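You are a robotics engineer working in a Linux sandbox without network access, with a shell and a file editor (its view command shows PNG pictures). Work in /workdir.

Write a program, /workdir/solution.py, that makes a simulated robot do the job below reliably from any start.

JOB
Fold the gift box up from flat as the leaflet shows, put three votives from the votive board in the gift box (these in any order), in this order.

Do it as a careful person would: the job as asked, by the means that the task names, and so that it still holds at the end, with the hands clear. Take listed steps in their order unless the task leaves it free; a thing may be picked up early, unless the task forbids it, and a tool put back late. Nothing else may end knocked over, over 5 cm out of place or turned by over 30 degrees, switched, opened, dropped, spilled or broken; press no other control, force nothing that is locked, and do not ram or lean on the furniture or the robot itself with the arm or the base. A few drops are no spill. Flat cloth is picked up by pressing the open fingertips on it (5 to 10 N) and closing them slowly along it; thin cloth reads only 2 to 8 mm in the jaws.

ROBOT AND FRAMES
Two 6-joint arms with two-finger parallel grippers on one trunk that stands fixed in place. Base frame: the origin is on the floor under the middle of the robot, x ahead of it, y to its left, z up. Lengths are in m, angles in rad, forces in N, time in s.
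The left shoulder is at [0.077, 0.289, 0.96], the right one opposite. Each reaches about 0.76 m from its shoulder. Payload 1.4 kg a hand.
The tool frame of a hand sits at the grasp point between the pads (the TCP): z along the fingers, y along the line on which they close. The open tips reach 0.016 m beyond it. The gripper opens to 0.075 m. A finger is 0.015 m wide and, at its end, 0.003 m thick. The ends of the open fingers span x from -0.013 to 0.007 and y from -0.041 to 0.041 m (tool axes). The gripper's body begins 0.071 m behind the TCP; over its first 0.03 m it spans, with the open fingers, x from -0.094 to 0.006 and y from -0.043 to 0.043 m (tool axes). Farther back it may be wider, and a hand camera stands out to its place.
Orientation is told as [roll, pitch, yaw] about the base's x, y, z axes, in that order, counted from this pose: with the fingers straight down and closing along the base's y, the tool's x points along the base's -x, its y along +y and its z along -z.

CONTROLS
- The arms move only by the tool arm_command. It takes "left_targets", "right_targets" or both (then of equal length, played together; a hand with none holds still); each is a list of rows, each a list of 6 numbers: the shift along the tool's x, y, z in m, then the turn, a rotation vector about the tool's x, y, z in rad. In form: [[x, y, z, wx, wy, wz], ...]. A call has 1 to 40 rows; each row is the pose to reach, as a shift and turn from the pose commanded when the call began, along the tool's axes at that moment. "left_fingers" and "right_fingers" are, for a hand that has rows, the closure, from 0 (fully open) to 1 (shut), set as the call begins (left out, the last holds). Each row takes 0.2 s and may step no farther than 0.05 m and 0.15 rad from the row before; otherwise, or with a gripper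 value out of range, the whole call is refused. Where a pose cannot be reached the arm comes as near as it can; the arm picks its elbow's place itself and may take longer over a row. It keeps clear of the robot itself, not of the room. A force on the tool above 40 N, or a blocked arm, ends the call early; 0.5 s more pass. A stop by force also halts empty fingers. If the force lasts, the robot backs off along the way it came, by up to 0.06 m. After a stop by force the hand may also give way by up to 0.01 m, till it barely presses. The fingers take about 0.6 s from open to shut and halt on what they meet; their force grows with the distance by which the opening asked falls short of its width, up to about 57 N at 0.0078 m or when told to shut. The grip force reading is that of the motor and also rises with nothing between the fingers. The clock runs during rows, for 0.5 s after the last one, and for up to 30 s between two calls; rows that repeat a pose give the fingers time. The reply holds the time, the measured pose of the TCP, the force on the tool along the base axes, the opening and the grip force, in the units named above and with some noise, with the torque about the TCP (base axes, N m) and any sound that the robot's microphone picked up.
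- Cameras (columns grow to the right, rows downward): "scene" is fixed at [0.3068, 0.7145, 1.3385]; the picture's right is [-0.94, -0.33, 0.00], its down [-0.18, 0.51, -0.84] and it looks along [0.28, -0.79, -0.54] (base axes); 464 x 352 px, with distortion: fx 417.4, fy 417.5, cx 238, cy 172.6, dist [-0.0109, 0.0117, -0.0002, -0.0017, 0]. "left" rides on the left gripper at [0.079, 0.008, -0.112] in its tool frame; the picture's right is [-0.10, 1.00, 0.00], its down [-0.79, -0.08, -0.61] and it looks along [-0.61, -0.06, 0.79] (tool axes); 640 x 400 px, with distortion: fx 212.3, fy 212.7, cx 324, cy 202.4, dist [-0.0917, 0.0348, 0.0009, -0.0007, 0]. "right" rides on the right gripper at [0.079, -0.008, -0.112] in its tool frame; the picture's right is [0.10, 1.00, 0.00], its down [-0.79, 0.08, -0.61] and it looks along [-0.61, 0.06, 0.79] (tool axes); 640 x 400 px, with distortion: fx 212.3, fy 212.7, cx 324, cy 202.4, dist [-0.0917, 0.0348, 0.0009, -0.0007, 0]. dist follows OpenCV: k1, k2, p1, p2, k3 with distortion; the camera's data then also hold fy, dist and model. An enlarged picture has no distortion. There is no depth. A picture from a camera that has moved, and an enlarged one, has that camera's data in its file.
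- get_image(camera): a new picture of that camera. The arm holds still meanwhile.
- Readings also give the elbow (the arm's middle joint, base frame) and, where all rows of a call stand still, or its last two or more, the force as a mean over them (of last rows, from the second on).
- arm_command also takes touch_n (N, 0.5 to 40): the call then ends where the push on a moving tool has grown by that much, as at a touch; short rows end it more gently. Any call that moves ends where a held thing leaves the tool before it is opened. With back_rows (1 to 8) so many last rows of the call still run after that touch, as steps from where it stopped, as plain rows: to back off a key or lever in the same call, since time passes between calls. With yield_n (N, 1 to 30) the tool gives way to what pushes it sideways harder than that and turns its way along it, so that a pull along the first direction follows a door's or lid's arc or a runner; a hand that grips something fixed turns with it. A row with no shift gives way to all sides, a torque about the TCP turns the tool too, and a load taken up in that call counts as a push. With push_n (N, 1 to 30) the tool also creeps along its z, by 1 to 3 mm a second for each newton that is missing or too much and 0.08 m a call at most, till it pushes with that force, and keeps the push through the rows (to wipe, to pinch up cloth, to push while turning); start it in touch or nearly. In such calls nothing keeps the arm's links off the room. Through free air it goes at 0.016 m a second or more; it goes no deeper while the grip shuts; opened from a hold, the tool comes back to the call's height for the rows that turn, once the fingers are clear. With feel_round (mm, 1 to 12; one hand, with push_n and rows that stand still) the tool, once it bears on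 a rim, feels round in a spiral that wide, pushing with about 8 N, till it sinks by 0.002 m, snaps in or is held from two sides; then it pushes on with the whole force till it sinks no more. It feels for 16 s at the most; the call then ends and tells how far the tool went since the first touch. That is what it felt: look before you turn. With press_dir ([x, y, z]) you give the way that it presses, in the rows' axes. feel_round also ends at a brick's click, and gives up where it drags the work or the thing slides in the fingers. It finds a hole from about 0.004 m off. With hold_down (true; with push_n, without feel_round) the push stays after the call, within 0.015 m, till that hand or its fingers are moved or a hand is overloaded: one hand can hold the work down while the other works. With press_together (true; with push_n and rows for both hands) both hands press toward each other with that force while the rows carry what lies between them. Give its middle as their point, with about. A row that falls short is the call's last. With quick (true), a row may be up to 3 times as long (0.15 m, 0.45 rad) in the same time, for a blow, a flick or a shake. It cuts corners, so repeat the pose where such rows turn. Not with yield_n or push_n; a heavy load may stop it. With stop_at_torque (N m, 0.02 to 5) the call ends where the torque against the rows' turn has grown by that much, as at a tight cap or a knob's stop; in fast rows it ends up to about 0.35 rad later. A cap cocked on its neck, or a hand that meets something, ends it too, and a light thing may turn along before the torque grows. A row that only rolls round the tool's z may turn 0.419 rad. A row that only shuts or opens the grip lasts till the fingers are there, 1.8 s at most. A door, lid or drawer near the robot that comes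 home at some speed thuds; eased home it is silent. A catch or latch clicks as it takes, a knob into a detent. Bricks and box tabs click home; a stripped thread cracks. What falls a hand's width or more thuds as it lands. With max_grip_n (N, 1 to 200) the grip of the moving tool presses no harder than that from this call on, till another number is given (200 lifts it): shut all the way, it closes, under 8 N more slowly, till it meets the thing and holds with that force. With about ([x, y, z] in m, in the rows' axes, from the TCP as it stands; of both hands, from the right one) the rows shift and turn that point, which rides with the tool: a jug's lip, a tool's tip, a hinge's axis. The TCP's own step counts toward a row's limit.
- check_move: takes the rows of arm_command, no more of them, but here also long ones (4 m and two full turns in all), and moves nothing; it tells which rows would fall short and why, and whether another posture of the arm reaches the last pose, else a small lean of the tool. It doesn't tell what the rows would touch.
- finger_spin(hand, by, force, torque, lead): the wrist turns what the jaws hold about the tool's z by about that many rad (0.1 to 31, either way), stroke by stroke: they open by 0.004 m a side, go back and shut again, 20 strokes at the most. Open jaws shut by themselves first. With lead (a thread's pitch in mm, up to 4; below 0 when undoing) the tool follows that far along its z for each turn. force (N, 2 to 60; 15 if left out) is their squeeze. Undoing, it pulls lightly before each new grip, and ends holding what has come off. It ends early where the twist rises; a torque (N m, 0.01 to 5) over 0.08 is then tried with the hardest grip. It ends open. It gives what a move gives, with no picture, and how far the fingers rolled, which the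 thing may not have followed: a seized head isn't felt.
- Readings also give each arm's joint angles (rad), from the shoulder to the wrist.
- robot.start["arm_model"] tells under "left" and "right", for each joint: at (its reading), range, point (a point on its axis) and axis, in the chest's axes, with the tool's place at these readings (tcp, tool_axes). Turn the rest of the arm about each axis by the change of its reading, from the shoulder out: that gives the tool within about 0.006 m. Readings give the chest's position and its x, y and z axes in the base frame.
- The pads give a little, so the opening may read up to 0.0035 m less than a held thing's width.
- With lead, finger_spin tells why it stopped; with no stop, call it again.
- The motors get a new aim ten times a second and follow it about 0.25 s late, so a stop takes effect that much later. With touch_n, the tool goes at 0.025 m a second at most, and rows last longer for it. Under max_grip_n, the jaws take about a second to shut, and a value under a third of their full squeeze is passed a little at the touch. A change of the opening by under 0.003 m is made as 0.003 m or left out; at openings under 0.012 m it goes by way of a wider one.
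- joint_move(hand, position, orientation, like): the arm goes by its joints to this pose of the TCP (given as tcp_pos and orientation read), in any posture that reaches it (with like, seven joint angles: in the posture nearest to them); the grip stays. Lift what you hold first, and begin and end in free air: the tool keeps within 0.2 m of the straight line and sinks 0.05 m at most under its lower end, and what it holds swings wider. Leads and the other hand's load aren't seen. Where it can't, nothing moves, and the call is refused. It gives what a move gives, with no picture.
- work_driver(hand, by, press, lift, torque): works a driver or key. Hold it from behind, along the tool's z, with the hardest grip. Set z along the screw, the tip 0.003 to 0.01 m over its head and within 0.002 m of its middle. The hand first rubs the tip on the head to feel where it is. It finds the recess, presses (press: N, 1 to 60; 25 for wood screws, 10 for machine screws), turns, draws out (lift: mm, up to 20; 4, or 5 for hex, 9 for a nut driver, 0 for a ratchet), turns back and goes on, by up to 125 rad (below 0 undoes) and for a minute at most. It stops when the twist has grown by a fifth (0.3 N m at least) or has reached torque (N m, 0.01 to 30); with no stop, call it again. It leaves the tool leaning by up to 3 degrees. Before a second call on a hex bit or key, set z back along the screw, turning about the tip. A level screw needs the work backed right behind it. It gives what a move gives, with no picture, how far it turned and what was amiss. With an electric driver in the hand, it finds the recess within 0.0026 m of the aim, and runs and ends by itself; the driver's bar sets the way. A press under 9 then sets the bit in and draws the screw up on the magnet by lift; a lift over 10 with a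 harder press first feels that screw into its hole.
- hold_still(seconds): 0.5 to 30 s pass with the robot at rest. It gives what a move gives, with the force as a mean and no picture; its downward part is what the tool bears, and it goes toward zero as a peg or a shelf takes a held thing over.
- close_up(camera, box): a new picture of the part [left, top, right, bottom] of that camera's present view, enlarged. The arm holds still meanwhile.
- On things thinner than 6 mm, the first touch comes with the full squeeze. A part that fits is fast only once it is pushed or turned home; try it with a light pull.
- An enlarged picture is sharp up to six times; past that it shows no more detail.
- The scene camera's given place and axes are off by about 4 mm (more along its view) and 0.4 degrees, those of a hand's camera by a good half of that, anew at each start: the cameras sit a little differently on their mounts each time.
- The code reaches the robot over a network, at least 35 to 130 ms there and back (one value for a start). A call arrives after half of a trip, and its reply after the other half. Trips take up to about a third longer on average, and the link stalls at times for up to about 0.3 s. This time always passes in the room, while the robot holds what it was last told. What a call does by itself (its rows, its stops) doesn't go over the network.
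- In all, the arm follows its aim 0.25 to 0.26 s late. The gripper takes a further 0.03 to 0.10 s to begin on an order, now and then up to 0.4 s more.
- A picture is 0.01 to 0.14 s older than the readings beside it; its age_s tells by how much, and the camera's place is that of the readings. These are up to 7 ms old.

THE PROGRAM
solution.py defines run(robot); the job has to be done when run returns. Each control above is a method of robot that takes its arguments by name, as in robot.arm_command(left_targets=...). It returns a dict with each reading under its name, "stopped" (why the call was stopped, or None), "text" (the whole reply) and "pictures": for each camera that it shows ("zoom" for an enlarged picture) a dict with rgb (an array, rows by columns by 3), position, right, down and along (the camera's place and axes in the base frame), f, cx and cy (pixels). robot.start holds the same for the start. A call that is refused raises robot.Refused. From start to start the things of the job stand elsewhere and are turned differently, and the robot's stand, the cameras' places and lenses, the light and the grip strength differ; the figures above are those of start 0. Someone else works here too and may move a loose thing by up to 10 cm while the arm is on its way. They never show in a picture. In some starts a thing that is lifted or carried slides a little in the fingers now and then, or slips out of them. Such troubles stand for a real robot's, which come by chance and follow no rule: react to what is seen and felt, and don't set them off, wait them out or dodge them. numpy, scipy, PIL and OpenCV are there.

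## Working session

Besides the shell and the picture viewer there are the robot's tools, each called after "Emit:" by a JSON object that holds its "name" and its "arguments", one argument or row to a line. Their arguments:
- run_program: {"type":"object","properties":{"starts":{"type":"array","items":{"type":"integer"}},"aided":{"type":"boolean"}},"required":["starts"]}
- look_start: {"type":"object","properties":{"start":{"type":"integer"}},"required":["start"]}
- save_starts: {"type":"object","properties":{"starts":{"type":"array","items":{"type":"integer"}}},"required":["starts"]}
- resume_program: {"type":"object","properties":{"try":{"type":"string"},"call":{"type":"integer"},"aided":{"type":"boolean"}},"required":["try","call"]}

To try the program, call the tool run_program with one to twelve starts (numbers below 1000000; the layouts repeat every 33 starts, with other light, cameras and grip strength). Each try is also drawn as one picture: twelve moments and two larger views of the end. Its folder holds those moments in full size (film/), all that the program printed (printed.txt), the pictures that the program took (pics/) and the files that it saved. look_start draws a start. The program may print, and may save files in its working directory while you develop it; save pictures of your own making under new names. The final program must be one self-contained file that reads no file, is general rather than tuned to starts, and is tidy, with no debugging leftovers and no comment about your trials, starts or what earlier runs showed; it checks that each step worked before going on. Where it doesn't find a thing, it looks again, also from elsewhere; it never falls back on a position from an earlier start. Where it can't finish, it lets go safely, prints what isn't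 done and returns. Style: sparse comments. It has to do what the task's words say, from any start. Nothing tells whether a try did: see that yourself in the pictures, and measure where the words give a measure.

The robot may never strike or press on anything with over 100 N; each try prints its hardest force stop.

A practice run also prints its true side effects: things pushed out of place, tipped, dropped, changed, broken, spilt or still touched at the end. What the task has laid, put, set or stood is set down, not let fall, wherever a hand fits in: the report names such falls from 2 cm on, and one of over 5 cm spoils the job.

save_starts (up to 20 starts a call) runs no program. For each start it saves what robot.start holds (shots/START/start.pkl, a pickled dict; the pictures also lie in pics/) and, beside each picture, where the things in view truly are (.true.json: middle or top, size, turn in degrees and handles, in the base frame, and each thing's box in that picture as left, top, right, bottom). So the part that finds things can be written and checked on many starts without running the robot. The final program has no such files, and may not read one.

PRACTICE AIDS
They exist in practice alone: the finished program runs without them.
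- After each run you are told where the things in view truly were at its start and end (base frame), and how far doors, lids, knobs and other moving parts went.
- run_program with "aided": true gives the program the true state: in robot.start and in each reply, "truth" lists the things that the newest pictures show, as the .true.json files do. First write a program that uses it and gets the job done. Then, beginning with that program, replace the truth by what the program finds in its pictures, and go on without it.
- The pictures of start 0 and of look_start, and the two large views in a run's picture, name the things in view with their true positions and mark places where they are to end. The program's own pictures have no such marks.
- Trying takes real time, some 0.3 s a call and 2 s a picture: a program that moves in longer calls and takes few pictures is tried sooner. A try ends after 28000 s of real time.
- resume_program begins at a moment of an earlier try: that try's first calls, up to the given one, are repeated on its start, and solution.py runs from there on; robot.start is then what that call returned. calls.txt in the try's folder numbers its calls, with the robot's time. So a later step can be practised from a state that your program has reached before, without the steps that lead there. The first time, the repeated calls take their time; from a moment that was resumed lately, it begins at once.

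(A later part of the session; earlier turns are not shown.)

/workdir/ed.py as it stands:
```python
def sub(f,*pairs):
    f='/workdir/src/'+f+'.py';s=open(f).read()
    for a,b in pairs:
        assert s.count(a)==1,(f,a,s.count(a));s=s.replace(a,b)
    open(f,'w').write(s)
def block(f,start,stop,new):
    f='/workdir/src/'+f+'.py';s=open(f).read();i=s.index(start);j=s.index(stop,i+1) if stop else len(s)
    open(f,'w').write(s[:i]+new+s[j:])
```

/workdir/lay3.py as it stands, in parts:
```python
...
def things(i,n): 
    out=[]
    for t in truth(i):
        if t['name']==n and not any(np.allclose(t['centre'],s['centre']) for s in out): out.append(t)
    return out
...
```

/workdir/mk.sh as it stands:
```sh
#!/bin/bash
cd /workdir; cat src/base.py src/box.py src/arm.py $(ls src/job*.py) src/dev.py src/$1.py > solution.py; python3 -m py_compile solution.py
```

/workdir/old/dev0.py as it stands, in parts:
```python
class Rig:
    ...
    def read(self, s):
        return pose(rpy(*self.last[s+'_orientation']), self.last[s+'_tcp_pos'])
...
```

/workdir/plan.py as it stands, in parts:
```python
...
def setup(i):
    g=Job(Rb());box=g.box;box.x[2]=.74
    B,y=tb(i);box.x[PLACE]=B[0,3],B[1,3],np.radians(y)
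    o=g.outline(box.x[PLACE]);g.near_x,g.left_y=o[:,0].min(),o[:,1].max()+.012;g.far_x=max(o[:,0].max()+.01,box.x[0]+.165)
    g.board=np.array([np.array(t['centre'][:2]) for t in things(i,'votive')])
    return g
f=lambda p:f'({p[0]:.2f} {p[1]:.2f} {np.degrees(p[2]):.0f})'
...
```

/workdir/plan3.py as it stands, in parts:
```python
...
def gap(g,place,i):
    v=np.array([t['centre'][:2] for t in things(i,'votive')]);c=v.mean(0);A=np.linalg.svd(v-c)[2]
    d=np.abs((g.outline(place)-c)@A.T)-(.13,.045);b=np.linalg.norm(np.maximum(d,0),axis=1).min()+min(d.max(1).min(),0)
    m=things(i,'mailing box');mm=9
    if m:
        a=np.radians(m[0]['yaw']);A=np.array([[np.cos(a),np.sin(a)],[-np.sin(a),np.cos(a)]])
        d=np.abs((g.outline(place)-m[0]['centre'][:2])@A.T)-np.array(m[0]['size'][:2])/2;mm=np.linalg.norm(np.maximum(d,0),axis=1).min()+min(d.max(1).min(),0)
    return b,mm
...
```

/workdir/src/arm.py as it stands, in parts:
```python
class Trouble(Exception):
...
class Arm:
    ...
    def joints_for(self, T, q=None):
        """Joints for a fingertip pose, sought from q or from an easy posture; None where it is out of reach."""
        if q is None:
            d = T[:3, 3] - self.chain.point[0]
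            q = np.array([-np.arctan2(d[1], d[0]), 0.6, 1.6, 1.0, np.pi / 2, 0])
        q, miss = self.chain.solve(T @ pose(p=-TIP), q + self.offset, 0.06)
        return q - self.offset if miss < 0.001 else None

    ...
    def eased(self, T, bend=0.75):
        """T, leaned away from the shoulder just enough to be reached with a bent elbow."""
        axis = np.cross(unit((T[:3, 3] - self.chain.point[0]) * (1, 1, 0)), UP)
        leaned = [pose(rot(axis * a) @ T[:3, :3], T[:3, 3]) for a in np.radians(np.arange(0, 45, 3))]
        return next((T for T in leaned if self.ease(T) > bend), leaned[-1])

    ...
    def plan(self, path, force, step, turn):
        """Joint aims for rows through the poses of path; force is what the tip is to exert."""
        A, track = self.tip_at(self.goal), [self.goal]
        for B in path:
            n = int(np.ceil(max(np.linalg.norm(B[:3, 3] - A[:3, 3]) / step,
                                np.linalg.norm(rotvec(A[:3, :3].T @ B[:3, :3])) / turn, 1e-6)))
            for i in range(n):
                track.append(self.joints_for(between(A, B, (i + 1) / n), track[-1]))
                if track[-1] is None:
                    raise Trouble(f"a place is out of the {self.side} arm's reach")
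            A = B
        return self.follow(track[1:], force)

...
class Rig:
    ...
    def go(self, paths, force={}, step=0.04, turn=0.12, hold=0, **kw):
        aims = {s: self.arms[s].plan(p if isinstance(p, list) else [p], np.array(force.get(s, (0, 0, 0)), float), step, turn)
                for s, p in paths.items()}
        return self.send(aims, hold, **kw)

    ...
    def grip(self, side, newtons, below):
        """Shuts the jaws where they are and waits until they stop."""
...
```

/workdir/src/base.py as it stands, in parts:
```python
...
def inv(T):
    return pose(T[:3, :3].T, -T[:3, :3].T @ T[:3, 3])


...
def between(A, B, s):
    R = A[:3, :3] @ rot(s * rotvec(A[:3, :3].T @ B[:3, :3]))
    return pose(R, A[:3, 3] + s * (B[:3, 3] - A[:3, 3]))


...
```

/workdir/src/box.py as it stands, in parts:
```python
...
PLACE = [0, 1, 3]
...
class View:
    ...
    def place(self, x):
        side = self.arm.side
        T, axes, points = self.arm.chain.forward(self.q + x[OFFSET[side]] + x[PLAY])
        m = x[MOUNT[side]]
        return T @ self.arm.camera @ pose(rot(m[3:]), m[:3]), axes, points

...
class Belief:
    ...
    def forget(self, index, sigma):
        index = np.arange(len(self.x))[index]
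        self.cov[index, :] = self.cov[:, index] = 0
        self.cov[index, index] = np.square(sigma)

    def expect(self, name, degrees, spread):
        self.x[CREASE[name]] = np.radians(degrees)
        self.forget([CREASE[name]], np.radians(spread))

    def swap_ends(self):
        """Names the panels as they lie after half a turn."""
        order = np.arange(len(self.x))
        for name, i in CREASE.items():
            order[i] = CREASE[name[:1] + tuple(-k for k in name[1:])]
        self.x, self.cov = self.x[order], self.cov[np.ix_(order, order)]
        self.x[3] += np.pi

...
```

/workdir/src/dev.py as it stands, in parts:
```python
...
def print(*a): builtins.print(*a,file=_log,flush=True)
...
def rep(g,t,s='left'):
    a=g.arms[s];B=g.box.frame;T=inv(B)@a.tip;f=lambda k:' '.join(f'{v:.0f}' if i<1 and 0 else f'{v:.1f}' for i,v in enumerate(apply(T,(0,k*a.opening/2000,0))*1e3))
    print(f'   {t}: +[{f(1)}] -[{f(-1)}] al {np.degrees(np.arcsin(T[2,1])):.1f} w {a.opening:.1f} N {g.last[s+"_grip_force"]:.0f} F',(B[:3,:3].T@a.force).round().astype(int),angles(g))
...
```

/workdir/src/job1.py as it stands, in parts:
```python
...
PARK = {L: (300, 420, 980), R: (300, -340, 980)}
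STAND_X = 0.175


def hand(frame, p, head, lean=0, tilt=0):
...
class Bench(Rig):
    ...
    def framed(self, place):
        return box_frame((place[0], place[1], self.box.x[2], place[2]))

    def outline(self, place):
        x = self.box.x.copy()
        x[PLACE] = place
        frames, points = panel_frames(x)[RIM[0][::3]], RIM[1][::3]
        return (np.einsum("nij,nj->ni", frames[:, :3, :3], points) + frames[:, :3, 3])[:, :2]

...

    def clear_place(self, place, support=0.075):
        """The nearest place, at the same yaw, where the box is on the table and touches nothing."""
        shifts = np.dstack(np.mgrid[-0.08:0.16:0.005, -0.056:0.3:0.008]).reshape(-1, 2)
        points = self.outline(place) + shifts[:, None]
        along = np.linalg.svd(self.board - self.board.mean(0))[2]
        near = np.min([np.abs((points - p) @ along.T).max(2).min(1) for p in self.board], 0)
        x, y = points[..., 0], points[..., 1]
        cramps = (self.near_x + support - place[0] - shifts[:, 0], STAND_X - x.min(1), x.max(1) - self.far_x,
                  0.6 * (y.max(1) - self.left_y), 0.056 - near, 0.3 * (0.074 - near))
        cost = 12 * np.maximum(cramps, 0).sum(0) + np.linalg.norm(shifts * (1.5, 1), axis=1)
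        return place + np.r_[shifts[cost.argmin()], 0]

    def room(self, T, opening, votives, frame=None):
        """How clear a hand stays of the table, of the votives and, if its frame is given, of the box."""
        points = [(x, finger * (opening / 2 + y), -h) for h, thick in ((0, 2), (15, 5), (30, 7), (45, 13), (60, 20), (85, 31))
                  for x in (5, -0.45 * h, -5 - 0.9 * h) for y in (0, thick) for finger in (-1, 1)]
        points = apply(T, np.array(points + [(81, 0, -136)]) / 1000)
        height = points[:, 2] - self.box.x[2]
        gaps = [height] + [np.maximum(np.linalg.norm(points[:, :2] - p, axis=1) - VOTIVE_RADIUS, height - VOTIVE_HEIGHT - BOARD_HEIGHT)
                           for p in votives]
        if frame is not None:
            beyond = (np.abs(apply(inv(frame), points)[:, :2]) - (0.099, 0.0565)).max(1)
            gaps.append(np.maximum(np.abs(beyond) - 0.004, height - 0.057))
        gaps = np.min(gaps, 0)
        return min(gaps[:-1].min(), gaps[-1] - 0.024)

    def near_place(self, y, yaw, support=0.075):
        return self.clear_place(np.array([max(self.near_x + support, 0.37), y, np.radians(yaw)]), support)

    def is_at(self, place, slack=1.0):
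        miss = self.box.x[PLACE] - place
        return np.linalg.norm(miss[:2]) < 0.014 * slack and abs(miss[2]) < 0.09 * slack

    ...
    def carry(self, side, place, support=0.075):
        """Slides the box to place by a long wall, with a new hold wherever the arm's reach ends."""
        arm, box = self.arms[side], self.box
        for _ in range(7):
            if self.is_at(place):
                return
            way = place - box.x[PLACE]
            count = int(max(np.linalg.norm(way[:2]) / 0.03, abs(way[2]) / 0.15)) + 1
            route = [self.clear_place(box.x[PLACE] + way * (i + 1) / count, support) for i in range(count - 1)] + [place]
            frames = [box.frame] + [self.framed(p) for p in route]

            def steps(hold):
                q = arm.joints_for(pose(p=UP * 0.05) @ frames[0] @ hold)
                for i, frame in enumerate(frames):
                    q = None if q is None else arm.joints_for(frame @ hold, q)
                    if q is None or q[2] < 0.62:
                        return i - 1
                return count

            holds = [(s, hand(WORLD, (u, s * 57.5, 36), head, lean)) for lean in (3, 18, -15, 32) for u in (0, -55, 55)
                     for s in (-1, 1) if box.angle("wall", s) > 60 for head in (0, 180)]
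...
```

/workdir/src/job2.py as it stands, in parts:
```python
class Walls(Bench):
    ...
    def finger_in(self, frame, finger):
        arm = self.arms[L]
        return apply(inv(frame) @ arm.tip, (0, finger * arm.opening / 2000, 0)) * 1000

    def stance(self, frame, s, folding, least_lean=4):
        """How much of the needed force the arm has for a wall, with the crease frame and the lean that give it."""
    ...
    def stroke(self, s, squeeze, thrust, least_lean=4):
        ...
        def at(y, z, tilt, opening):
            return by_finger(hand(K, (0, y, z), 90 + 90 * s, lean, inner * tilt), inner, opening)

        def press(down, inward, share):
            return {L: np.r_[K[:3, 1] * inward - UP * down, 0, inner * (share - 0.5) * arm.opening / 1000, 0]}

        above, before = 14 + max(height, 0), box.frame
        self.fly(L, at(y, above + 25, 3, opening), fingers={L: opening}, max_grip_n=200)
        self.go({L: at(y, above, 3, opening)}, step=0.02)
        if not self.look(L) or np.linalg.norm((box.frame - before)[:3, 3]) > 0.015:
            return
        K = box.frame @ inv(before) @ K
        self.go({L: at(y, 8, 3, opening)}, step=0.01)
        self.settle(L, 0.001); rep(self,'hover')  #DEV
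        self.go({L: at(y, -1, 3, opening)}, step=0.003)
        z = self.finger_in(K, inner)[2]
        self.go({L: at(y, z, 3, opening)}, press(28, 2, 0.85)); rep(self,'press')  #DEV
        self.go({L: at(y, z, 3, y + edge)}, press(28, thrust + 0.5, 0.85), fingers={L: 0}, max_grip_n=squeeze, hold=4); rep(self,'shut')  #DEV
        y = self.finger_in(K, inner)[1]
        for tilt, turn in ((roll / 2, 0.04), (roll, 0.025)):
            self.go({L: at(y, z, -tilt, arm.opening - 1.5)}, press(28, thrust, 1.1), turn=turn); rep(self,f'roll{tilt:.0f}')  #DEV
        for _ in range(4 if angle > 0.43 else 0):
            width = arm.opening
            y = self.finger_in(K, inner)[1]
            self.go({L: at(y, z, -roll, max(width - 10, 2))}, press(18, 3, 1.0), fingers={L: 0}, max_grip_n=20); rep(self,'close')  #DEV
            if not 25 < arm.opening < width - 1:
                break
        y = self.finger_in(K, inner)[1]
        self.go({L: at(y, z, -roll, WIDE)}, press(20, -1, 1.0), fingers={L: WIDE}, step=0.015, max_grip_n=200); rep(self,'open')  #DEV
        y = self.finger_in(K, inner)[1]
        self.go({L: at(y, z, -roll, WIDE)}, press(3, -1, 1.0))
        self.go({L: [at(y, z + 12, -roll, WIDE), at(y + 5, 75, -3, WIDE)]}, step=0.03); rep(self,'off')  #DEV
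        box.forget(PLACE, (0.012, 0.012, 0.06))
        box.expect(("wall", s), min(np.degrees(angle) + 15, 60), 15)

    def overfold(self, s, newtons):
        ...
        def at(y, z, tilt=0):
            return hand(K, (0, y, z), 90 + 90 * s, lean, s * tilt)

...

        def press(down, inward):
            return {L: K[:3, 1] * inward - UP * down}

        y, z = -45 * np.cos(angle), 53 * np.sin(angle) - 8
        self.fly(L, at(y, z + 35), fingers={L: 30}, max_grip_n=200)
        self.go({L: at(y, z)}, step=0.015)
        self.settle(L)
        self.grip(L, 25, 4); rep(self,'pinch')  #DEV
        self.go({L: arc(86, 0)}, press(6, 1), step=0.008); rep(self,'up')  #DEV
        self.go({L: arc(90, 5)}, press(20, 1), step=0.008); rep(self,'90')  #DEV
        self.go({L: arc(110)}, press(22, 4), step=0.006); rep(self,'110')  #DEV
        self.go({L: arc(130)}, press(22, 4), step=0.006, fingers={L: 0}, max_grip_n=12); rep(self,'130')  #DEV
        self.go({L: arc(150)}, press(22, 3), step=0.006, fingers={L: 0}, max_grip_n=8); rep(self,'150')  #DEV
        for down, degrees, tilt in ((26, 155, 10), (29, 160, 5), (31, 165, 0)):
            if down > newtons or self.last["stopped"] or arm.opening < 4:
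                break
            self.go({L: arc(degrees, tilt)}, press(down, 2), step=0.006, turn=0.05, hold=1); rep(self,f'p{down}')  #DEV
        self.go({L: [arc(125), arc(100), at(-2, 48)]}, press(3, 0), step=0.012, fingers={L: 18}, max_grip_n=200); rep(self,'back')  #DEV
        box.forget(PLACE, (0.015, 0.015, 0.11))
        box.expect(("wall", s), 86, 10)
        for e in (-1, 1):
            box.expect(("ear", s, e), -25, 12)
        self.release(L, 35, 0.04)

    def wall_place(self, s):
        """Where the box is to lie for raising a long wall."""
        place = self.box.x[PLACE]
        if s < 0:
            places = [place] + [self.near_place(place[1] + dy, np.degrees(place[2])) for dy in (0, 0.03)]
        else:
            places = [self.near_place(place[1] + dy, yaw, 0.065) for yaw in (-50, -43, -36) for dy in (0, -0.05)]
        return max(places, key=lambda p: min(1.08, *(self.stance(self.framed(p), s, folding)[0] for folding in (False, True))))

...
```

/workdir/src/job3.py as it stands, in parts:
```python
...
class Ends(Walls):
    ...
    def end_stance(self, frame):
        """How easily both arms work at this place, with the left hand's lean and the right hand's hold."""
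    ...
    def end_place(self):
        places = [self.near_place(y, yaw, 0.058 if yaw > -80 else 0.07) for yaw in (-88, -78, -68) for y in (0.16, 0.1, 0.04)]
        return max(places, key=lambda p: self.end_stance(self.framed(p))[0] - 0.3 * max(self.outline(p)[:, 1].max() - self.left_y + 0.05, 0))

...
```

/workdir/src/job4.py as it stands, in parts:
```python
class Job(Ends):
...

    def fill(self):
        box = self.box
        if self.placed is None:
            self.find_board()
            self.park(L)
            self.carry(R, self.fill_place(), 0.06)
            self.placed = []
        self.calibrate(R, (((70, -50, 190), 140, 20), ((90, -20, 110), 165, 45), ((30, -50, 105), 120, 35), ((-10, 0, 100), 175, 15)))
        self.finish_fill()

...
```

```bash
cd /workdir && cat > /tmp/e.py <<'EOF'
import sys; sys.path.insert(0,'/workdir')
from ed import *
sub('job2',
("""        for _ in range(4 if angle > 0.43 else 0):
            width = arm.opening
            y = self.finger_in(K, inner)[1]
            self.go({L: at(y, z, -roll, max(width - 10, 2))}, press(18, 3, 1.0), fingers={L: 0}, max_grip_n=20); rep(self,'close')  #DEV
            if not 25 < arm.opening < width - 1:
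                break
""","""        width = np.inf
        for _ in range(4 if angle > 0.43 else 0):
            if not 25 < arm.opening < width - 1:
                break
            width, y = arm.opening, self.finger_in(K, inner)[1]
            self.go({L: at(y, z, -roll, width - 10)}, press(18, 3, 1.0), fingers={L: 0}, max_grip_n=20); rep(self,'close')  #DEV
"""),
("""        K = box.frame @ inv(before) @ K
        self.go({L: at(y, 8, 3, opening)}, step=0.01)
""","""        K = box.frame @ inv(before) @ K
        box.forget(PLACE, (0.012, 0.012, 0.06))
        box.expect(("wall", s), min(np.degrees(angle) + 15, 60), 15)
        self.go({L: at(y, 8, 3, opening)}, step=0.01)
"""),
("""step=0.03); rep(self,'off')  #DEV
        box.forget(PLACE, (0.012, 0.012, 0.06))
        box.expect(("wall", s), min(np.degrees(angle) + 15, 60), 15)
""","""step=0.03); rep(self,'off')  #DEV
"""),
("""        self.grip(L, 25, 4); rep(self,'pinch')  #DEV
""","""        self.grip(L, 25, 4); rep(self,'pinch')  #DEV
        box.forget(PLACE, (0.015, 0.015, 0.11))
        box.expect(("wall", s), 86, 10)
        for e in (-1, 1):
            box.expect(("ear", s, e), -25, 12)
"""),
("""rep(self,'back')  #DEV
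        box.forget(PLACE, (0.015, 0.015, 0.11))
        box.expect(("wall", s), 86, 10)
        for e in (-1, 1):
            box.expect(("ear", s, e), -25, 12)
""","""rep(self,'back')  #DEV
"""),
("""            places = [place] + [self.near_place(place[1] + dy, np.degrees(place[2])) for dy in (0, 0.03)]
""","""            places = [place] + [self.near_place(place[1] + dy, np.degrees(place[2]), support)
                                for support in (0.075, 0.06, 0.05) for dy in (0, 0.03)]
"""))
sub('arm',
("""                track.append(self.joints_for(between(A, B, (i + 1) / n), track[-1]))
                if track[-1] is None:
                    raise Trouble(f"a place is out of the {self.side} arm's reach")
""","""                T = between(A, B, (i + 1) / n)
                q = self.joints_for(T, track[-1])
                track.append(self.joints_for(self.eased(T, 0.2), track[-1]) if q is None else q)
                if track[-1] is None:
                    raise Trouble(f"a place is out of the {self.side} arm's reach")
"""))
EOF
python3 /tmp/e.py; grep -n "carry\|^> \|Trouble\|TEXT\|votives" runs/086_start38/log.txt | cut -c1-170 | head -60; cat plan.py | head -50
```

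```text
6:  votives [ 604 -183][ 11 -12   3] [596 -91][ 7 -7  3] [588   0][ 3 -3  3]
16:> wall-1_1 #32 clicks 0 bw=15 box 0.499 0.305 82
26:> wall-1_2 #49 clicks 0 bw=23 box 0.498 0.305 82
36:> wall-1_3 #64 clicks 0 bw=28 box 0.496 0.305 82
49:> wall-1_4 #85 clicks 0 bw=33 box 0.501 0.304 82
60:> wall-1_5 #101 clicks 0 bw=53 box 0.499 0.304 82
70:> wall-1_6 #118 clicks 0 bw=79 lbe=-8 rbe=-8 box 0.496 0.305 83
82:> wall-1_7 #136 clicks 0 bw=87 lbe=-27 rbe=-27 box 0.486 0.307 85
83:  votives [ 596 -184][  3 -13   3] [589 -92][ 0 -8  3] [583  -2][-2 -5  3]
84:carry -1 [ 0.    -0.058  0.036] [ 0.05  0.   -1.  ] 7 7 [ 0.441  0.259 -0.628]
96:> wall1_1 #161 clicks 0 bw=89 fw=14 lbe=-27 rbe=-27 box 0.447 0.261 143
106:> wall1_2 #176 clicks 0 bw=89 fw=23 lbe=-27 rbe=-27 box 0.447 0.262 143
119:> wall1_3 #197 clicks 0 bw=89 fw=30 lbe=-27 rbe=-27 box 0.438 0.246 144
131:> wall1_4 #217 clicks 0 bw=88 fw=36 lbe=-27 rbe=-27 box 0.432 0.237 144
142:> wall1_5 #236 clicks 0 bw=88 fw=62 lbe=-27 rbe=-27 box 0.425 0.226 145
143:carry -1 [ 0.    -0.058  0.036] [ 0.05  0.   -1.  ] 2 2 [ 0.441  0.259 -0.628]
157:> wall1_6 #263 clicks 0 bw=90 fw=83 lbe=-27 lfe=-14 rbe=-27 rfe=-14 box 0.439 0.247 143
158:  votives [ 599 -178][ 6 -7  1] [592 -87][ 3 -3  1] [585   2][ 0 -1  1]
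159:carry -1 [ 0.    -0.058  0.036] [ 0.05  0.   -1.  ] 5 5 [ 0.434  0.192 -1.361]
162:carry -1 [ 0.    -0.058  0.036] [ 0.05  0.   -1.  ] 1 1 [ 0.434  0.192 -1.361]
172:> held_1 #299 clicks 0 bw=90 fw=83 lbe=-27 lfe=-14 rbe=-27 rfe=-14 box 0.440 0.201 102
189:> ears_1 #321 clicks 0 bw=91 fw=85 lbe=-27 lfe=-14 rbe=90 rfe=83 box 0.440 0.201 102
196:> flap_1 #332 clicks 0 bw=90 fw=84 lbe=-27 lfe=-14 rbe=90 riw=1 row=39 rwt=1 box 0.439 0.200 103
211:> rolled_1 #347 clicks 0 bw=91 fw=86 lbe=-27 lfe=-14 rbe=90 rfe=89 riw=60 row=89 rwt=98 box 0.440 0.200 103
215:  TEXT heard: click, click
220:> end_1 #369 clicks 2 bw=90 fw=88 lbe=-27 rbe=90 rfe=90 riw=91 row=90 rwt=89 box 0.440 0.201 103
221:  votives [ 611 -221][  7 -13   1] [ 592 -131][ 3 -8  1] [574 -41][ 1 -4  1]
222:carry -1 [ 0.    -0.058  0.036] [ 0.05  0.   -1.  ] 22 22 [ 0.434  0.16  -1.361]
229:> held_2 #393 clicks 2 bw=90 fw=90 lbe=-27 lfe=-14 rbe=90 rfe=90 riw=91 row=90 rwt=89 box 0.437 0.159 -79
246:> ears_2 #415 clicks 2 bw=90 fw=90 lbe=89 lfe=87 rbe=90 rfe=90 riw=91 row=90 rwt=89 box 0.436 0.159 -78
253:> flap_2 #426 clicks 0 bw=90 fw=92 lfe=87 liw=1 low=40 lwt=1 rbe=90 rfe=90 riw=91 row=90 rwt=89 box 0.434 0.154 -79
268:> rolled_2 #441 clicks 0 fw=92 lbe=90 lfe=90 liw=64 low=89 lwt=96 rbe=90 rfe=90 riw=91 row=90 rwt=89 box 0.434 0.154 -79
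269:  TEXT stopped in row 1 (left hand): the held thing left the tool; the commanded pose is now the measured one
274:  TEXT heard: click, click
275:  TEXT stopped in row 1 (left hand): the force on the tool passed its limit at 40 N (the readings are from after the stop); the commanded pose is now the measured one
280:> end_2 #467 clicks 2 bw=90 fw=91 lbe=90 lfe=90 liw=90 low=90 lwt=89 riw=91 rwt=89 box 0.435 0.154 -79
281:  votives [ 612 -222][  8 -14   1] [ 594 -132][ 5 -9  2] [576 -41][ 3 -4  2]
282:carry -1 [ 0.055 -0.058  0.036] [-0.31  0.   -0.95] 6 6 [ 0.448  0.    -1.606]
290:  votives [ 611 -206][7 2 0] [ 594 -120][5 3 0] [577 -33][4 4 0]
291:> fill_1 #491 clicks 2 bw=90 fw=90 lfe=90 liw=90 low=90 lwt=89 rbe=90 rfe=90 riw=91 row=90 rwt=89 box 0.448 -0.008 -93
292:  votives [574 -34][1 3 0] [ 607 -206][3 2 1] [ 590 -120][1 3 1]
294:  votives 
296:  votives [573 -33][ 0  4 -2] [ 590 -117][ 1  6 -3] [ 604 -205][0 3 0]
297:  votives [573 -27][ 0 10 -2] [ 590 -114][ 1  9 -2] [ 606 -202][2 6 0]
306:  votives [ 593 -120][4 3 1] [576 -33][3 4 1] [448  50][-1  3  4]
307:> fill_2 #518 clicks 2 bw=90 fw=90 lfe=90 liw=90 low=90 lwt=89 rbe=90 rfe=90 riw=91 row=90 rwt=89 box 0.448 -0.008 -93
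308:  votives [448  48][-1  1  3] [574 -34][1 3 0] [ 590 -120][1 3 1]
310:  votives [446  53][-3  6  4] [576 -27][ 3 10 -2]
312:  votives [576 -30][ 3  7 -3] [ 590 -119][1 4 1]
313:  votives [577 -27][ 4 10 -2] [ 591 -118][2 5 1]
322:  votives [575 -31][2 6 1] [447  52][-2  5  4] [443  -9][-2  3  4]
323:> fill_3 #547 clicks 2 bw=90 fw=90 lfe=90 liw=90 low=90 lwt=89 rbe=90 rfe=90 riw=91 row=90 rwt=89 box 0.448 -0.008 -93
324:  votives [447  47][-2  0  3] [572 -34][-1  3  0] [443 -12][-2  0  3]
326:  votives [446  55][-3  8  3] [576 -23][ 3 14 -2] [443  -3][-2  9  1]
328:  votives [448  56][-1  9  1] [577 -28][ 4  9 -1]
329:  votives [576 -27][ 3 10  2]
338:  votives [446  52][-3  5  4] [444  -8][-1  4  4] [438 -69][0 4 4]
339:> fill_4 #573 clicks 2 bw=90 fw=90 lfe=90 liw=90 low=90 lwt=89 rbe=90 rfe=90 riw=91 row=90 rwt=89 box 0.448 -0.008 -93
340:The box is folded and holds three votives.
from lay3 import *
import time,sys
exec(''.join(open(f'src/{f}.py').read() for f in('base','box','arm','job1','job2','job3','job4')))
class Rb:
    start=st
def setup(i):
    g=Job(Rb());box=g.box;box.x[2]=.74
    B,y=tb(i);box.x[PLACE]=B[0,3],B[1,3],np.radians(y)
    o=g.outline(box.x[PLACE]);g.near_x,g.left_y=o[:,0].min(),o[:,1].max()+.012;g.far_x=max(o[:,0].max()+.01,box.x[0]+.165)
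    g.board=np.array([np.array(t['centre'][:2]) for t in things(i,'votive')])
    return g
f=lambda p:f'({p[0]:.2f} {p[1]:.2f} {np.degrees(p[2]):.0f})'
if __name__=='__main__':
  for i in (map(int,sys.argv[1:]) if sys.argv[1:] else range(33)):
    g=setup(i);box=g.box;t=time.time();s=f'{i} {f(box.x[PLACE])} e{g.near_x:.2f}'
    for w in(-1,1):
        p=g.wall_place(w);s+=' | '+(f(p) if not g.is_at(p) else 'stay')+' %.2f %.2f'%tuple(g.stance(g.framed(p),w,k)[0] for k in(0,1));box.x[PLACE]=p
        box.expect(('wall',w),90,1)
        for e in(-1,1): box.expect(('ear',w,e),-35,1)
    for k in range(2):
        p=g.end_place();a=g.end_stance(g.framed(p));s+=f' | {f(p)} {a[0]:.2f} {a[1]} {a[2]}';box.x[PLACE]=p
        for n in('outer','top','inner'): box.expect((n,1),90,1)
        for w in(-1,1): box.expect(('ear',w,1),90,1)
    print(s,f'{time.time()-t:.0f}s',flush=True)
```

```bash
cd /workdir && cat lay3.py; cat plan3.py | head -70; python3 - <<'EOF'
from lay3 import *
for i in (5,6,7,0): print(i,[(t['name'],np.round(t['centre'][:2],3).tolist(),t['yaw'],t.get('size')) for t in things(i,'votive board')+things(i,'mailing box')+things(i,'gift box')])
EOF
```

```text
from reach import *
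src=''.join(open(f'src/{f}.py').read() for f in('base','box','arm'));exec(src)
def rectpts(t):
    s=t['size'];a=np.radians(t['yaw']);c=np.array(t['centre'][:2])
    P=np.array([(i*s[0]/2,j*s[1]/2) for i,j in((1,1),(1,-1),(-1,-1),(-1,1))])@np.array([[np.cos(a),np.sin(a)],[-np.sin(a),np.cos(a)]])+c
    return P
def things(i,n): 
    out=[]
    for t in truth(i):
        if t['name']==n and not any(np.allclose(t['centre'],s['centre']) for s in out): out.append(t)
    return out
OUT=np.vstack([o for _,_,_,o in PANELS.values()])
if __name__=='__main__':
  print(things(0,'mailing box'),things(0,'votive board'),set(t['name'] for t in truth(0) if not t['name'].startswith('gift')))
  ims=[]
  for i in range(33):
    B,y=tb(i);P=apply(B,OUT)[:,:2]
    im=np.full((260,420,3),255,np.uint8);f=lambda p:np.round(np.c_[(0.75-p[:,1])*330,(0.95-p[:,0])*330]).astype(np.int32)
    for _,_,_,o in PANELS.values(): cv2.polylines(im,[f(apply(B,o))],True,(128,128,0))
    for n,c in(('mailing box',(0,100,200)),('votive board',(0,0,0)),('leaflet',(200,200,200))):
        for t in things(i,n)[:1]: cv2.polylines(im,[f(rectpts(t))],True,c)
    for t in things(i,'votive'): cv2.circle(im,tuple(f(np.array([t['centre']]))[0].tolist()),8,(128,0,128))
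    for s in(.3,-.3): cv2.circle(im,tuple(f(np.array([[.06,s]]))[0].tolist()),int(.465*330),(200,255,200))
    cv2.putText(im,f'{i} {B[0,3]:.2f} {B[1,3]:.2f} {y:.0f}',(5,20),0,.6,(0,0,255),2);ims.append(cv2.copyMakeBorder(im[:230,20:400],0,1,0,1,cv2.BORDER_CONSTANT))
  ims+=[ims[0]*0]*2
  cv2.imwrite('v/a.png',np.vstack([np.hstack(ims[k:k+5]) for k in range(0,35,5)]))
from plan import *
def gap(g,place,i):
    v=np.array([t['centre'][:2] for t in things(i,'votive')]);c=v.mean(0);A=np.linalg.svd(v-c)[2]
    d=np.abs((g.outline(place)-c)@A.T)-(.13,.045);b=np.linalg.norm(np.maximum(d,0),axis=1).min()+min(d.max(1).min(),0)
    m=things(i,'mailing box');mm=9
    if m:
        a=np.radians(m[0]['yaw']);A=np.array([[np.cos(a),np.sin(a)],[-np.sin(a),np.cos(a)]])
        d=np.abs((g.outline(place)-m[0]['centre'][:2])@A.T)-np.array(m[0]['size'][:2])/2;mm=np.linalg.norm(np.maximum(d,0),axis=1).min()+min(d.max(1).min(),0)
    return b,mm
def route(g,place,i,support=.06):
    box=g.box;way=place-box.x[PLACE];count=int(max(np.linalg.norm(way[:2])/.03,abs(way[2])/.15))+1
    r=[box.x[PLACE]]+[g.clear_place(box.x[PLACE]+way*(k+1)/count,support) for k in range(count-1)]+[place]
    G=np.min([gap(g,a+s*(b-a),i) for a,b in zip(r,r[1:]) for s in(.5,1)],0);box.x[PLACE]=place
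    return f'{f(place)}[{G[0]*1e3:.0f},{min(G[1]*1e3,99):.0f}]'
for i in (map(int,sys.argv[1:]) if sys.argv[1:] else range(33)):
    g=setup(i);box=g.box;t=time.time();s=f'{i}'
    for w in(-1,1):
        p=g.wall_place(w);s+=' '+(route(g,p,i) if not g.is_at(p) else 'stay')+'%.2f/%.0f'%g.stance(g.framed(p),w,0)[::2]
        box.expect(('wall',w),90,1)
        for e in(-1,1): box.expect(('ear',w,e),-30,1)
    for k in range(2):
        p=g.end_place();s+=' '+route(g,p,i)+f'{g.end_stance(g.framed(p))[0]:.1f}'
        for n in('outer','top','inner'): box.expect((n,-1),90,1)
        for w in(-1,1): box.expect(('ear',w,-1),90,1)
        if not k: box.swap_ends()
    p=g.fill_place();s+=' '+route(g,p,i);frame=box.frame;out=g.by_reach(g.board);ins=[]
    while out:
        v=out.pop(0);c,slot,poses=g.transfer_plan(v,out,ins,frame)
        if not poses:
            poses=g.nearer_plan(v,out+ins);s+=' via'+(f'{np.degrees(np.arccos(-poses[0][2,2])):.0f}' if poses else 'NONE')
            if poses: c,slot,poses=g.transfer_plan(poses[1][:2,3],out,ins,frame)
        s+=f' {np.degrees(np.arccos(-poses[0][2,2])):.0f}' if poses else ' NONE';ins.append(slot)
    print(s.replace('0.','.'),flush=True)
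5 [('gift box', [0.501, 0.304], 82.0, [0.206, 0.113, 0.003])]
6 [('gift box', [0.519, 0.256], -68.0, [0.206, 0.113, 0.003])]
7 [('gift box', [0.503, 0.246], -104.0, [0.206, 0.113, 0.003])]
0 [('votive board', [0.611, -0.204], -80.0, [0.09, 0.26, 0.006]), ('gift box', [0.524, 0.099], -117.0, [0.206, 0.113, 0.003])]
```

```bash
cd /workdir && python3 lay3.py >/dev/null; python3 -c "
import cv2;a=cv2.imread('v/a.png');print(a.shape);cv2.imwrite('v/a.png',a[:231*3])"
```

```text
(1617, 1905, 3)
```

View /workdir/v/a.png

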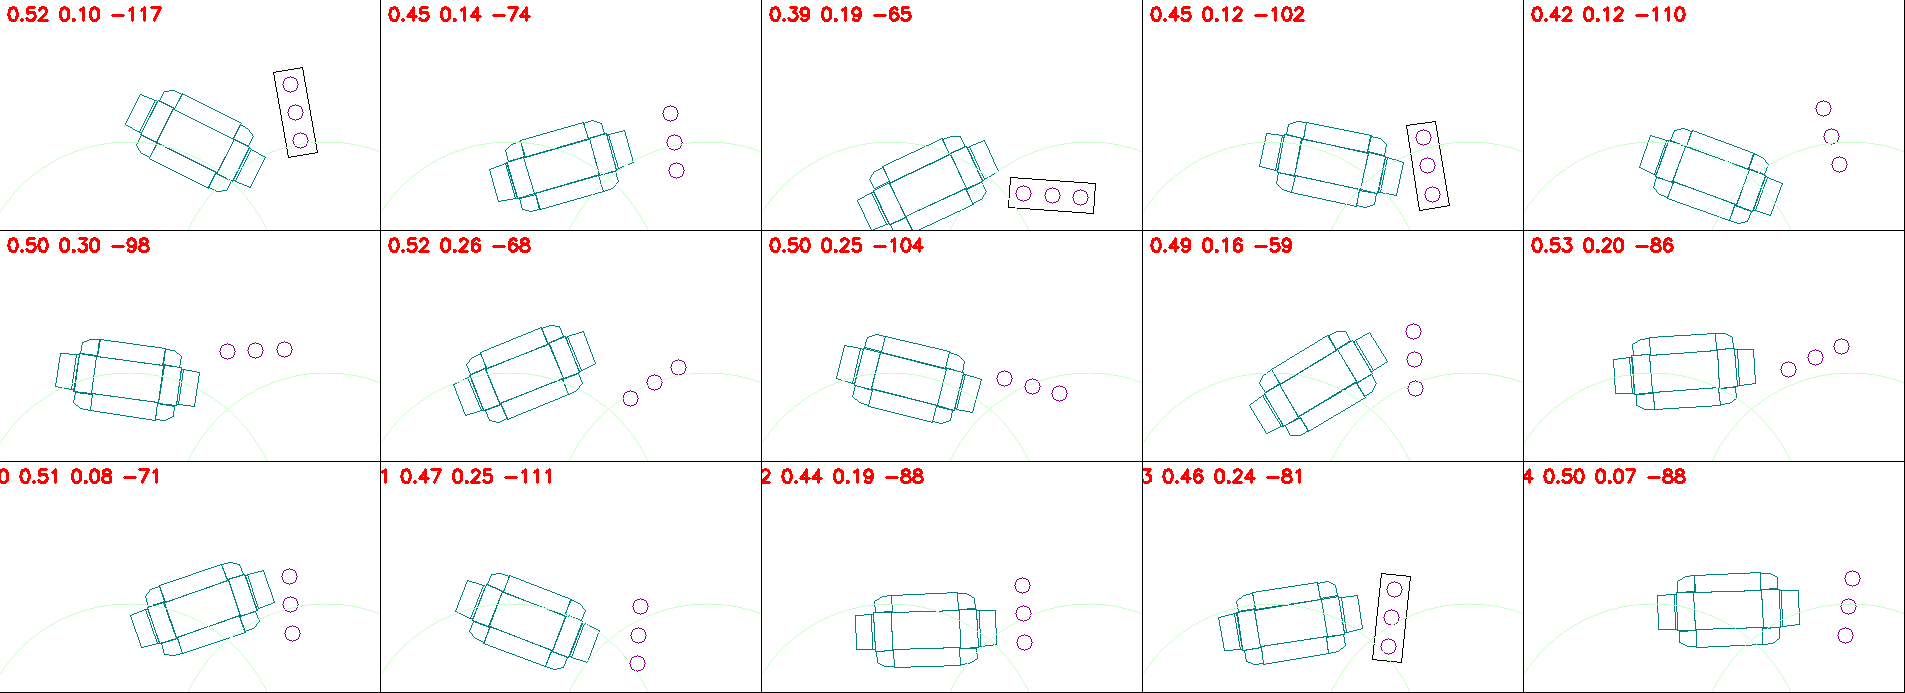

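```bash
cd /workdir && cat > plan4.py <<'EOF'
from plan import *
exec(open('plan3.py').read().split('def route')[0])
def route(g,place,i,support=.06,show=False):
    box=g.box
    if hasattr(g,'route'): r=[box.x[PLACE]]+g.route(place,support)
    else:
        way=place-box.x[PLACE];count=int(max(np.linalg.norm(way[:2])/.03,abs(way[2])/.15))+1
        r=[box.x[PLACE]]+[g.clear_place(box.x[PLACE]+way*(k+1)/count,support) for k in range(count-1)]+[place]
    G=np.min([gap(g,a+s*(b-a),i) for a,b in zip(r,r[1:]) for s in(.25,.5,.75,1)],0)
    if show: print([f(a)+'%.0f'%(gap(g,a,i)[0]*1e3) for a in r])
    box.x[PLACE]=place
    return f'{f(place)}[{G[0]*1e3:.0f}'+(f',M{G[1]*1e3:.0f}' if G[1]<.05 else '')+']'
if __name__=='__main__':
  for i in (map(int,sys.argv[1:]) if sys.argv[1:] else range(33)):
    g=setup(i);box=g.box;t=time.time();s=f'{i}';show=len(sys.argv)==2
    for w in(-1,1):
        p=g.wall_place(w);s+=' '+((route(g,p,i,.065,show) if w>0 else f(p)) if not g.is_at(p) else 'stay')+'%.2f'%g.stance(g.framed(p),w,0)[0];box.x[PLACE]=p
        box.expect(('wall',w),90,1)
        for e in(-1,1): box.expect(('ear',w,e),-30,1)
    for k in range(2):
        p=g.end_place();s+=' '+route(g,p,i,.06,show)+f'{g.end_stance(g.framed(p))[0]:.1f}'
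        for n in('outer','top','inner'): box.expect((n,-1),90,1)
        for w in(-1,1): box.expect(('ear',w,-1),90,1)
        if not k: box.swap_ends()
    print(s.replace('0.','.'),flush=True)
EOF
python3 plan4.py 5; (python3 plan4.py $(seq 0 16) > /tmp/p1 & python3 plan4.py $(seq 17 32) > /tmp/p2; wait; cat /tmp/p1 /tmp/p2)
```

```text
['(0.50 0.30 -98)49', '(0.49 0.30 -90)45', '(0.49 0.29 -82)40', '(0.48 0.29 -75)36', '(0.47 0.28 -67)37', '(0.47 0.28 -59)30', '(0.46 0.27 -52)34', '(0.45 0.26 -44)34', '(0.44 0.25 -36)45']
['(0.44 0.25 -36)45', '(0.44 0.26 -44)37', '(0.44 0.27 -53)33', '(0.44 0.27 -61)35', '(0.44 0.27 -70)34', '(0.44 0.18 -78)11']
['(0.44 0.18 102)12', '(0.44 0.22 93)32', '(0.44 0.18 85)28', '(0.44 0.18 76)52', '(0.44 0.18 68)76', '(0.44 0.18 59)96', '(0.44 0.18 51)104', '(0.44 0.18 42)109', '(0.44 0.18 33)109', '(0.44 0.18 25)105', '(0.44 0.18 16)98', '(0.44 0.18 8)87', '(0.44 0.17 -1)71', '(0.44 0.17 -9)56', '(0.44 0.17 -18)46', '(0.44 0.17 -27)43', '(0.44 0.17 -35)50', '(0.44 0.17 -44)55', '(0.44 0.17 -52)56', '(0.44 0.17 -61)54', '(0.44 0.17 -69)48', '(0.44 0.17 -78)43']
5 stay1.32 (.44 .25 -36)[30]1.14 (.44 .18 -78)[-3]2.2 (.44 .17 -78)[17]2.2
0 (.45 .10 -117)1.31 (.44 .10 -50)[65]1.12 (.43 .06 -78)[30]2.2 (.43 .04 -78)[30]2.2
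1 stay1.42 (.38 .14 -50)[83]1.35 (.38 .10 -88)[52]2.2 (.38 .10 -88)[47]2.2
2 stay1.64 (.37 .19 -50)[48]1.30 (.41 .15 -68)[30]2.2 (.37 .10 -88)[24]2.2
3 stay1.29 (.39 .12 -50)[29]1.31 (.38 .11 -78)[27]2.2 (.39 .04 -88)[30]2.2
4 stay1.37 (.37 .12 -50)[129]1.40 (.37 .04 -88)[56]2.2 (.37 .04 -88)[54]2.2
5 stay1.32 (.44 .25 -36)[30]1.14 (.44 .18 -78)[-3]2.2 (.44 .17 -78)[17]2.2
6 stay1.29 (.44 .21 -43)[59]1.13 (.44 .23 -78)[29]2.1 (.43 .16 -78)[24]2.2
7 (.44 .25 -104)1.41 (.43 .25 -43)[30]1.10 (.44 .25 -78)[29]2.1 (.44 .16 -88)[27]2.2
8 stay1.38 (.40 .16 -50)[41]1.23 (.39 .14 -78)[28]2.2 (.40 .10 -88)[29]2.2
9 (.49 .20 -86)1.28 (.48 .15 -43)[31]1.15 (.47 .18 -78)[29]2.1 (.47 .10 -68)[30]2.2
10 stay1.27 (.43 .08 -50)[10]1.15 (.42 .09 -68)[20]2.2 (.42 .04 -68)[24]2.2
11 stay1.37 (.39 .25 -50)[73]1.09 (.40 .21 -88)[35]2.2 (.40 .16 -88)[28]2.2
12 stay1.38 (.39 .19 -50)[34]1.19 (.39 .18 -68)[27]2.2 (.40 .10 -88)[27]2.2
13 stay1.36 (.40 .21 -50)[29]1.13 (.40 .24 -78)[29]2.1 (.41 .16 -88)[27]2.2
14 stay1.21 (.46 .07 -50)[96]1.16 (.45 .04 -68)[69]2.2 (.45 .04 -68)[60]2.2
15 stay1.36 (.41 .19 -50)[86]1.15 (.44 .16 -68)[29]2.2 (.41 .10 -88)[18]2.2
16 stay1.32 (.41 .13 -50)[119]1.21 (.42 .05 -88)[37]2.2 (.42 .04 -88)[32]2.2
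17 stay1.30 (.37 .12 -50)[16]1.41 (.39 .12 -68)[28]2.2 (.37 .04 -88)[20]2.2
18 stay1.27 (.45 .19 -43)[28]1.15 (.45 .16 -68)[30]2.2 (.45 .10 -78)[30]2.2
19 stay1.30 (.41 .12 -50)[31]1.21 (.41 .12 -68)[29]2.2 (.42 .04 -88)[27]2.2
20 stay1.37 (.37 .12 -50)[65]1.41 (.37 .08 -88)[33]2.2 (.37 .04 -88)[34]2.2
21 stay1.31 (.44 .06 -50)[52]1.17 (.43 .04 -68)[39]2.2 (.43 .04 -68)[38]2.2
22 (.44 .07 -107)1.28 (.43 .07 -50)[56]1.15 (.42 .04 -68)[27]2.2 (.42 .04 -68)[30]2.2
23 stay1.32 (.37 .02 -50)[19]1.37 (.37 .03 -68)[31]2.2 (.37 .03 -68)[32]2.2
24 stay1.43 (.37 .12 -50)[35]1.41 (.37 .10 -68)[29]2.2 (.37 .04 -88)[27]2.2
25 stay1.31 (.38 .14 -50)[14]1.32 (.40 .15 -78)[12]2.2 (.39 .10 -88)[18]2.2
26 stay1.29 (.37 .02 -50)[57]1.37 (.37 .02 -68)[71]2.2 (.37 .02 -68)[71]2.2
27 stay1.57 (.36 .21 -50)[93]1.27 (.37 .16 -88)[35]2.2 (.37 .16 -88)[34]2.2
28 stay1.30 (.42 .17 -50)[45]1.13 (.43 .14 -88)[27]2.2 (.43 .10 -88)[24]2.2
29 stay1.28 (.45 .16 -50)[16]1.10 (.44 .14 -78)[27]2.2 (.44 .10 -78)[27]2.2
30 stay1.46 (.37 .19 -50)[62]1.30 (.36 .14 -88)[30]2.2 (.37 .10 -88)[26]2.2
31 stay1.28 (.43 .14 -50)[43]1.12 (.42 .12 -68)[28]2.2 (.44 .10 -88)[28]2.2
32 stay1.35 (.38 .18 -50)[7]1.30 (.36 .16 -78)[22]2.2 (.37 .10 -88)[22]2.2
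```

```bash
cd /workdir && cat > /tmp/e.py <<'EOF'
import sys; sys.path.insert(0,'/workdir')
from ed import *
block('job1','    def clear_place(','    def room(','''    def cramp(self, place, support):
        """A cost for each of the SHIFTS of a place: the box is to lie well on the table and clear of the board."""
        points = self.outline(place) + SHIFTS[:, :, None]
        along = np.linalg.svd(self.board - self.board.mean(0))[2]
        near = np.min([np.abs((points - p) @ along.T).max(3).min(2) for p in self.board], 0)
        x, y = points[..., 0], points[..., 1]
        cramps = (self.near_x + support - place[0] - SHIFTS[..., 0], STAND_X - x.min(2), x.max(2) - self.far_x,
                  0.6 * (y.max(2) - self.left_y), 0.056 - near, 0.5 * (0.074 - near))
        return 12 * np.maximum(cramps, 0).sum(0) + np.linalg.norm(SHIFTS * (1.5, 1), axis=2)

    def near_place(self, y, yaw, support=0.075):
        place = np.array([max(self.near_x + support, 0.37), y, np.radians(yaw)])
        return place + np.r_[SHIFTS.reshape(-1, 2)[self.cramp(place, support).argmin()], 0]

    def route(self, place, support):
        """The least cramped way to a place, in short steps."""
        start = self.box.x[PLACE]
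        count = int(max(np.linalg.norm((place - start)[:2]) / 0.03, abs(place[2] - start[2]) / 0.15)) + 1
        line = list(np.linspace(start, place, count + 1)[1:]) + [place] * 2 * (count > 2)
        totals = [100 * np.linalg.norm(SHIFTS, axis=2)]
        for p in line[:-1]:
            totals.append(cv2.erode(totals[-1], np.ones((9, 7))) + self.cramp(p, support))
        shift, route = np.zeros(2), [place]
        for p, total in zip(line[-2::-1], totals[:0:-1]):
            near = (np.abs(SHIFTS - shift) < (0.021, 0.025)).all(2)
            shift = SHIFTS[near][total[near].argmin()]
            route.insert(0, p + np.r_[shift, 0])
        return route

''')
sub('job1',
('''    def near_place(self, y, yaw, support=0.075):
        return self.clear_place(np.array([max(self.near_x + support, 0.37), y, np.radians(yaw)]), support)

''',''),
("STAND_X = 0.175\n","STAND_X = 0.175\nSHIFTS = np.dstack(np.mgrid[-0.08:0.16:0.005, -0.056:0.3:0.008])\n"),
("""            way = place - box.x[PLACE]
            count = int(max(np.linalg.norm(way[:2]) / 0.03, abs(way[2]) / 0.15)) + 1
            route = [self.clear_place(box.x[PLACE] + way * (i + 1) / count, support) for i in range(count - 1)] + [place]
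""","""            route = self.route(place, support)
"""),
("""                return count

""","""                return len(route)

"""))
EOF
python3 /tmp/e.py; python3 plan4.py 5; (python3 plan4.py $(seq 0 16) > /tmp/p1 & python3 plan4.py $(seq 17 32) > /tmp/p2; wait; cat /tmp/p1 /tmp/p2)
```

```text
['(0.50 0.30 -98)49', '(0.49 0.30 -90)45', '(0.49 0.29 -82)40', '(0.48 0.29 -75)36', '(0.47 0.28 -67)37', '(0.47 0.28 -59)30', '(0.46 0.27 -52)34', '(0.45 0.26 -44)34', '(0.44 0.25 -36)45', '(0.44 0.25 -36)45', '(0.44 0.25 -36)45']
['(0.44 0.25 -36)45', '(0.44 0.26 -44)37', '(0.44 0.28 -53)34', '(0.44 0.27 -61)38', '(0.44 0.27 -70)37', '(0.44 0.27 -78)31', '(0.44 0.27 -78)31', '(0.44 0.27 -78)32']
['(0.44 0.27 102)28', '(0.44 0.26 93)38', '(0.44 0.26 85)64', '(0.44 0.25 76)71', '(0.44 0.25 68)85', '(0.44 0.24 59)106', '(0.44 0.24 51)129', '(0.44 0.23 42)150', '(0.44 0.23 33)152', '(0.44 0.23 25)149', '(0.44 0.22 16)140', '(0.44 0.22 8)127', '(0.44 0.21 -1)107', '(0.44 0.21 -9)88', '(0.44 0.20 -18)73', '(0.44 0.20 -27)63', '(0.44 0.19 -35)62', '(0.44 0.19 -44)66', '(0.44 0.18 -52)66', '(0.44 0.18 -61)61', '(0.44 0.17 -69)52', '(0.44 0.17 -78)40', '(0.44 0.17 -78)40', '(0.44 0.17 -78)43']
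5 stay1.32 (.44 .25 -36)[30]1.14 (.44 .27 -78)[31]2.1 (.44 .17 -78)[28]2.2
0 (.45 .10 -117)1.31 (.44 .10 -50)[65]1.12 (.43 .06 -78)[29]2.2 (.43 .04 -78)[30]2.2
1 stay1.42 (.38 .14 -50)[83]1.35 (.38 .10 -88)[52]2.2 (.38 .10 -88)[47]2.2
2 stay1.64 (.37 .19 -50)[48]1.30 (.42 .16 -68)[38]2.2 (.37 .10 -88)[28]2.2
3 stay1.29 (.39 .12 -50)[29]1.31 (.38 .11 -68)[28]2.2 (.39 .04 -88)[29]2.2
4 stay1.37 (.37 .12 -50)[129]1.40 (.37 .04 -88)[56]2.2 (.37 .04 -88)[54]2.2
5 stay1.32 (.44 .25 -36)[30]1.14 (.44 .27 -78)[31]2.1 (.44 .17 -78)[28]2.2
6 stay1.29 (.44 .21 -43)[59]1.13 (.44 .24 -78)[29]2.1 (.43 .16 -78)[27]2.2
7 (.44 .25 -104)1.41 (.43 .25 -43)[30]1.10 (.44 .25 -78)[28]2.1 (.44 .16 -88)[25]2.2
8 stay1.38 (.40 .16 -50)[41]1.23 (.39 .14 -78)[28]2.2 (.40 .10 -88)[29]2.2
9 (.49 .20 -86)1.28 (.48 .15 -43)[31]1.15 (.47 .18 -78)[29]2.1 (.47 .10 -68)[30]2.2
10 stay1.27 (.43 .08 -50)[10]1.15 (.44 .09 -88)[23]2.2 (.42 .04 -68)[25]2.2
11 stay1.37 (.39 .25 -50)[73]1.09 (.40 .21 -88)[35]2.2 (.40 .16 -88)[28]2.2
12 stay1.38 (.39 .19 -50)[34]1.19 (.40 .18 -88)[28]2.2 (.40 .10 -88)[29]2.2
13 stay1.36 (.40 .21 -50)[29]1.13 (.40 .24 -78)[29]2.1 (.41 .16 -88)[28]2.2
14 stay1.21 (.46 .07 -50)[96]1.16 (.45 .04 -68)[69]2.2 (.45 .04 -68)[60]2.2
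15 stay1.36 (.41 .19 -50)[86]1.15 (.44 .16 -68)[29]2.2 (.41 .10 -88)[19]2.2
16 stay1.32 (.41 .13 -50)[119]1.21 (.42 .05 -88)[37]2.2 (.42 .04 -88)[32]2.2
17 stay1.30 (.37 .12 -50)[20]1.41 (.39 .12 -68)[31]2.2 (.37 .04 -88)[20]2.2
18 stay1.27 (.45 .19 -43)[30]1.15 (.45 .16 -68)[30]2.2 (.45 .10 -78)[32]2.2
19 stay1.30 (.41 .12 -50)[31]1.21 (.41 .12 -68)[29]2.2 (.42 .04 -88)[27]2.2
20 stay1.37 (.37 .12 -50)[65]1.41 (.37 .08 -88)[33]2.2 (.37 .04 -88)[34]2.2
21 stay1.31 (.44 .06 -50)[52]1.17 (.43 .04 -68)[38]2.2 (.43 .04 -68)[38]2.2
22 (.44 .07 -107)1.28 (.43 .07 -50)[56]1.15 (.42 .04 -78)[28]2.2 (.42 .04 -68)[30]2.2
23 stay1.32 (.37 .02 -50)[19]1.37 (.37 .03 -68)[31]2.2 (.37 .03 -68)[32]2.2
24 stay1.43 (.37 .12 -50)[35]1.41 (.37 .10 -68)[29]2.2 (.37 .04 -88)[27]2.2
25 stay1.31 (.38 .14 -50)[14]1.32 (.39 .16 -68)[20]2.2 (.39 .10 -88)[24]2.2
26 stay1.29 (.37 .02 -50)[57]1.37 (.37 .02 -68)[71]2.2 (.37 .02 -68)[71]2.2
27 stay1.57 (.36 .21 -50)[93]1.27 (.37 .16 -88)[35]2.2 (.37 .16 -88)[34]2.2
28 stay1.30 (.42 .17 -50)[45]1.13 (.42 .14 -78)[30]2.2 (.43 .10 -88)[30]2.2
29 stay1.28 (.45 .16 -50)[16]1.10 (.44 .14 -78)[28]2.2 (.44 .10 -78)[30]2.2
30 stay1.46 (.37 .19 -50)[62]1.30 (.36 .14 -88)[30]2.2 (.37 .10 -88)[28]2.2
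31 stay1.28 (.43 .14 -50)[43]1.12 (.42 .12 -68)[28]2.2 (.44 .10 -88)[29]2.2
32 stay1.35 (.38 .18 -50)[18]1.30 (.35 .16 -68)[28]2.2 (.37 .10 -88)[30]2.2
```

```bash
cd /workdir && grep -n "clear_place\|def route\|def cramp\|def near_place" src/*.py && cat > /tmp/e.py <<'EOF'
import sys; sys.path.insert(0,'/workdir')
from ed import *
sub('job4',
("""    def fill(self):
        box = self.box
        if self.placed""","""    def fill(self):
        if self.placed"""))
EOF
python3 /tmp/e.py; ./mk.sh main && echo built
```

```text
src/job1.py:123:    def cramp(self, place, support):
src/job1.py:133:    def near_place(self, y, yaw, support=0.075):
src/job1.py:137:    def route(self, place, support):
built
```

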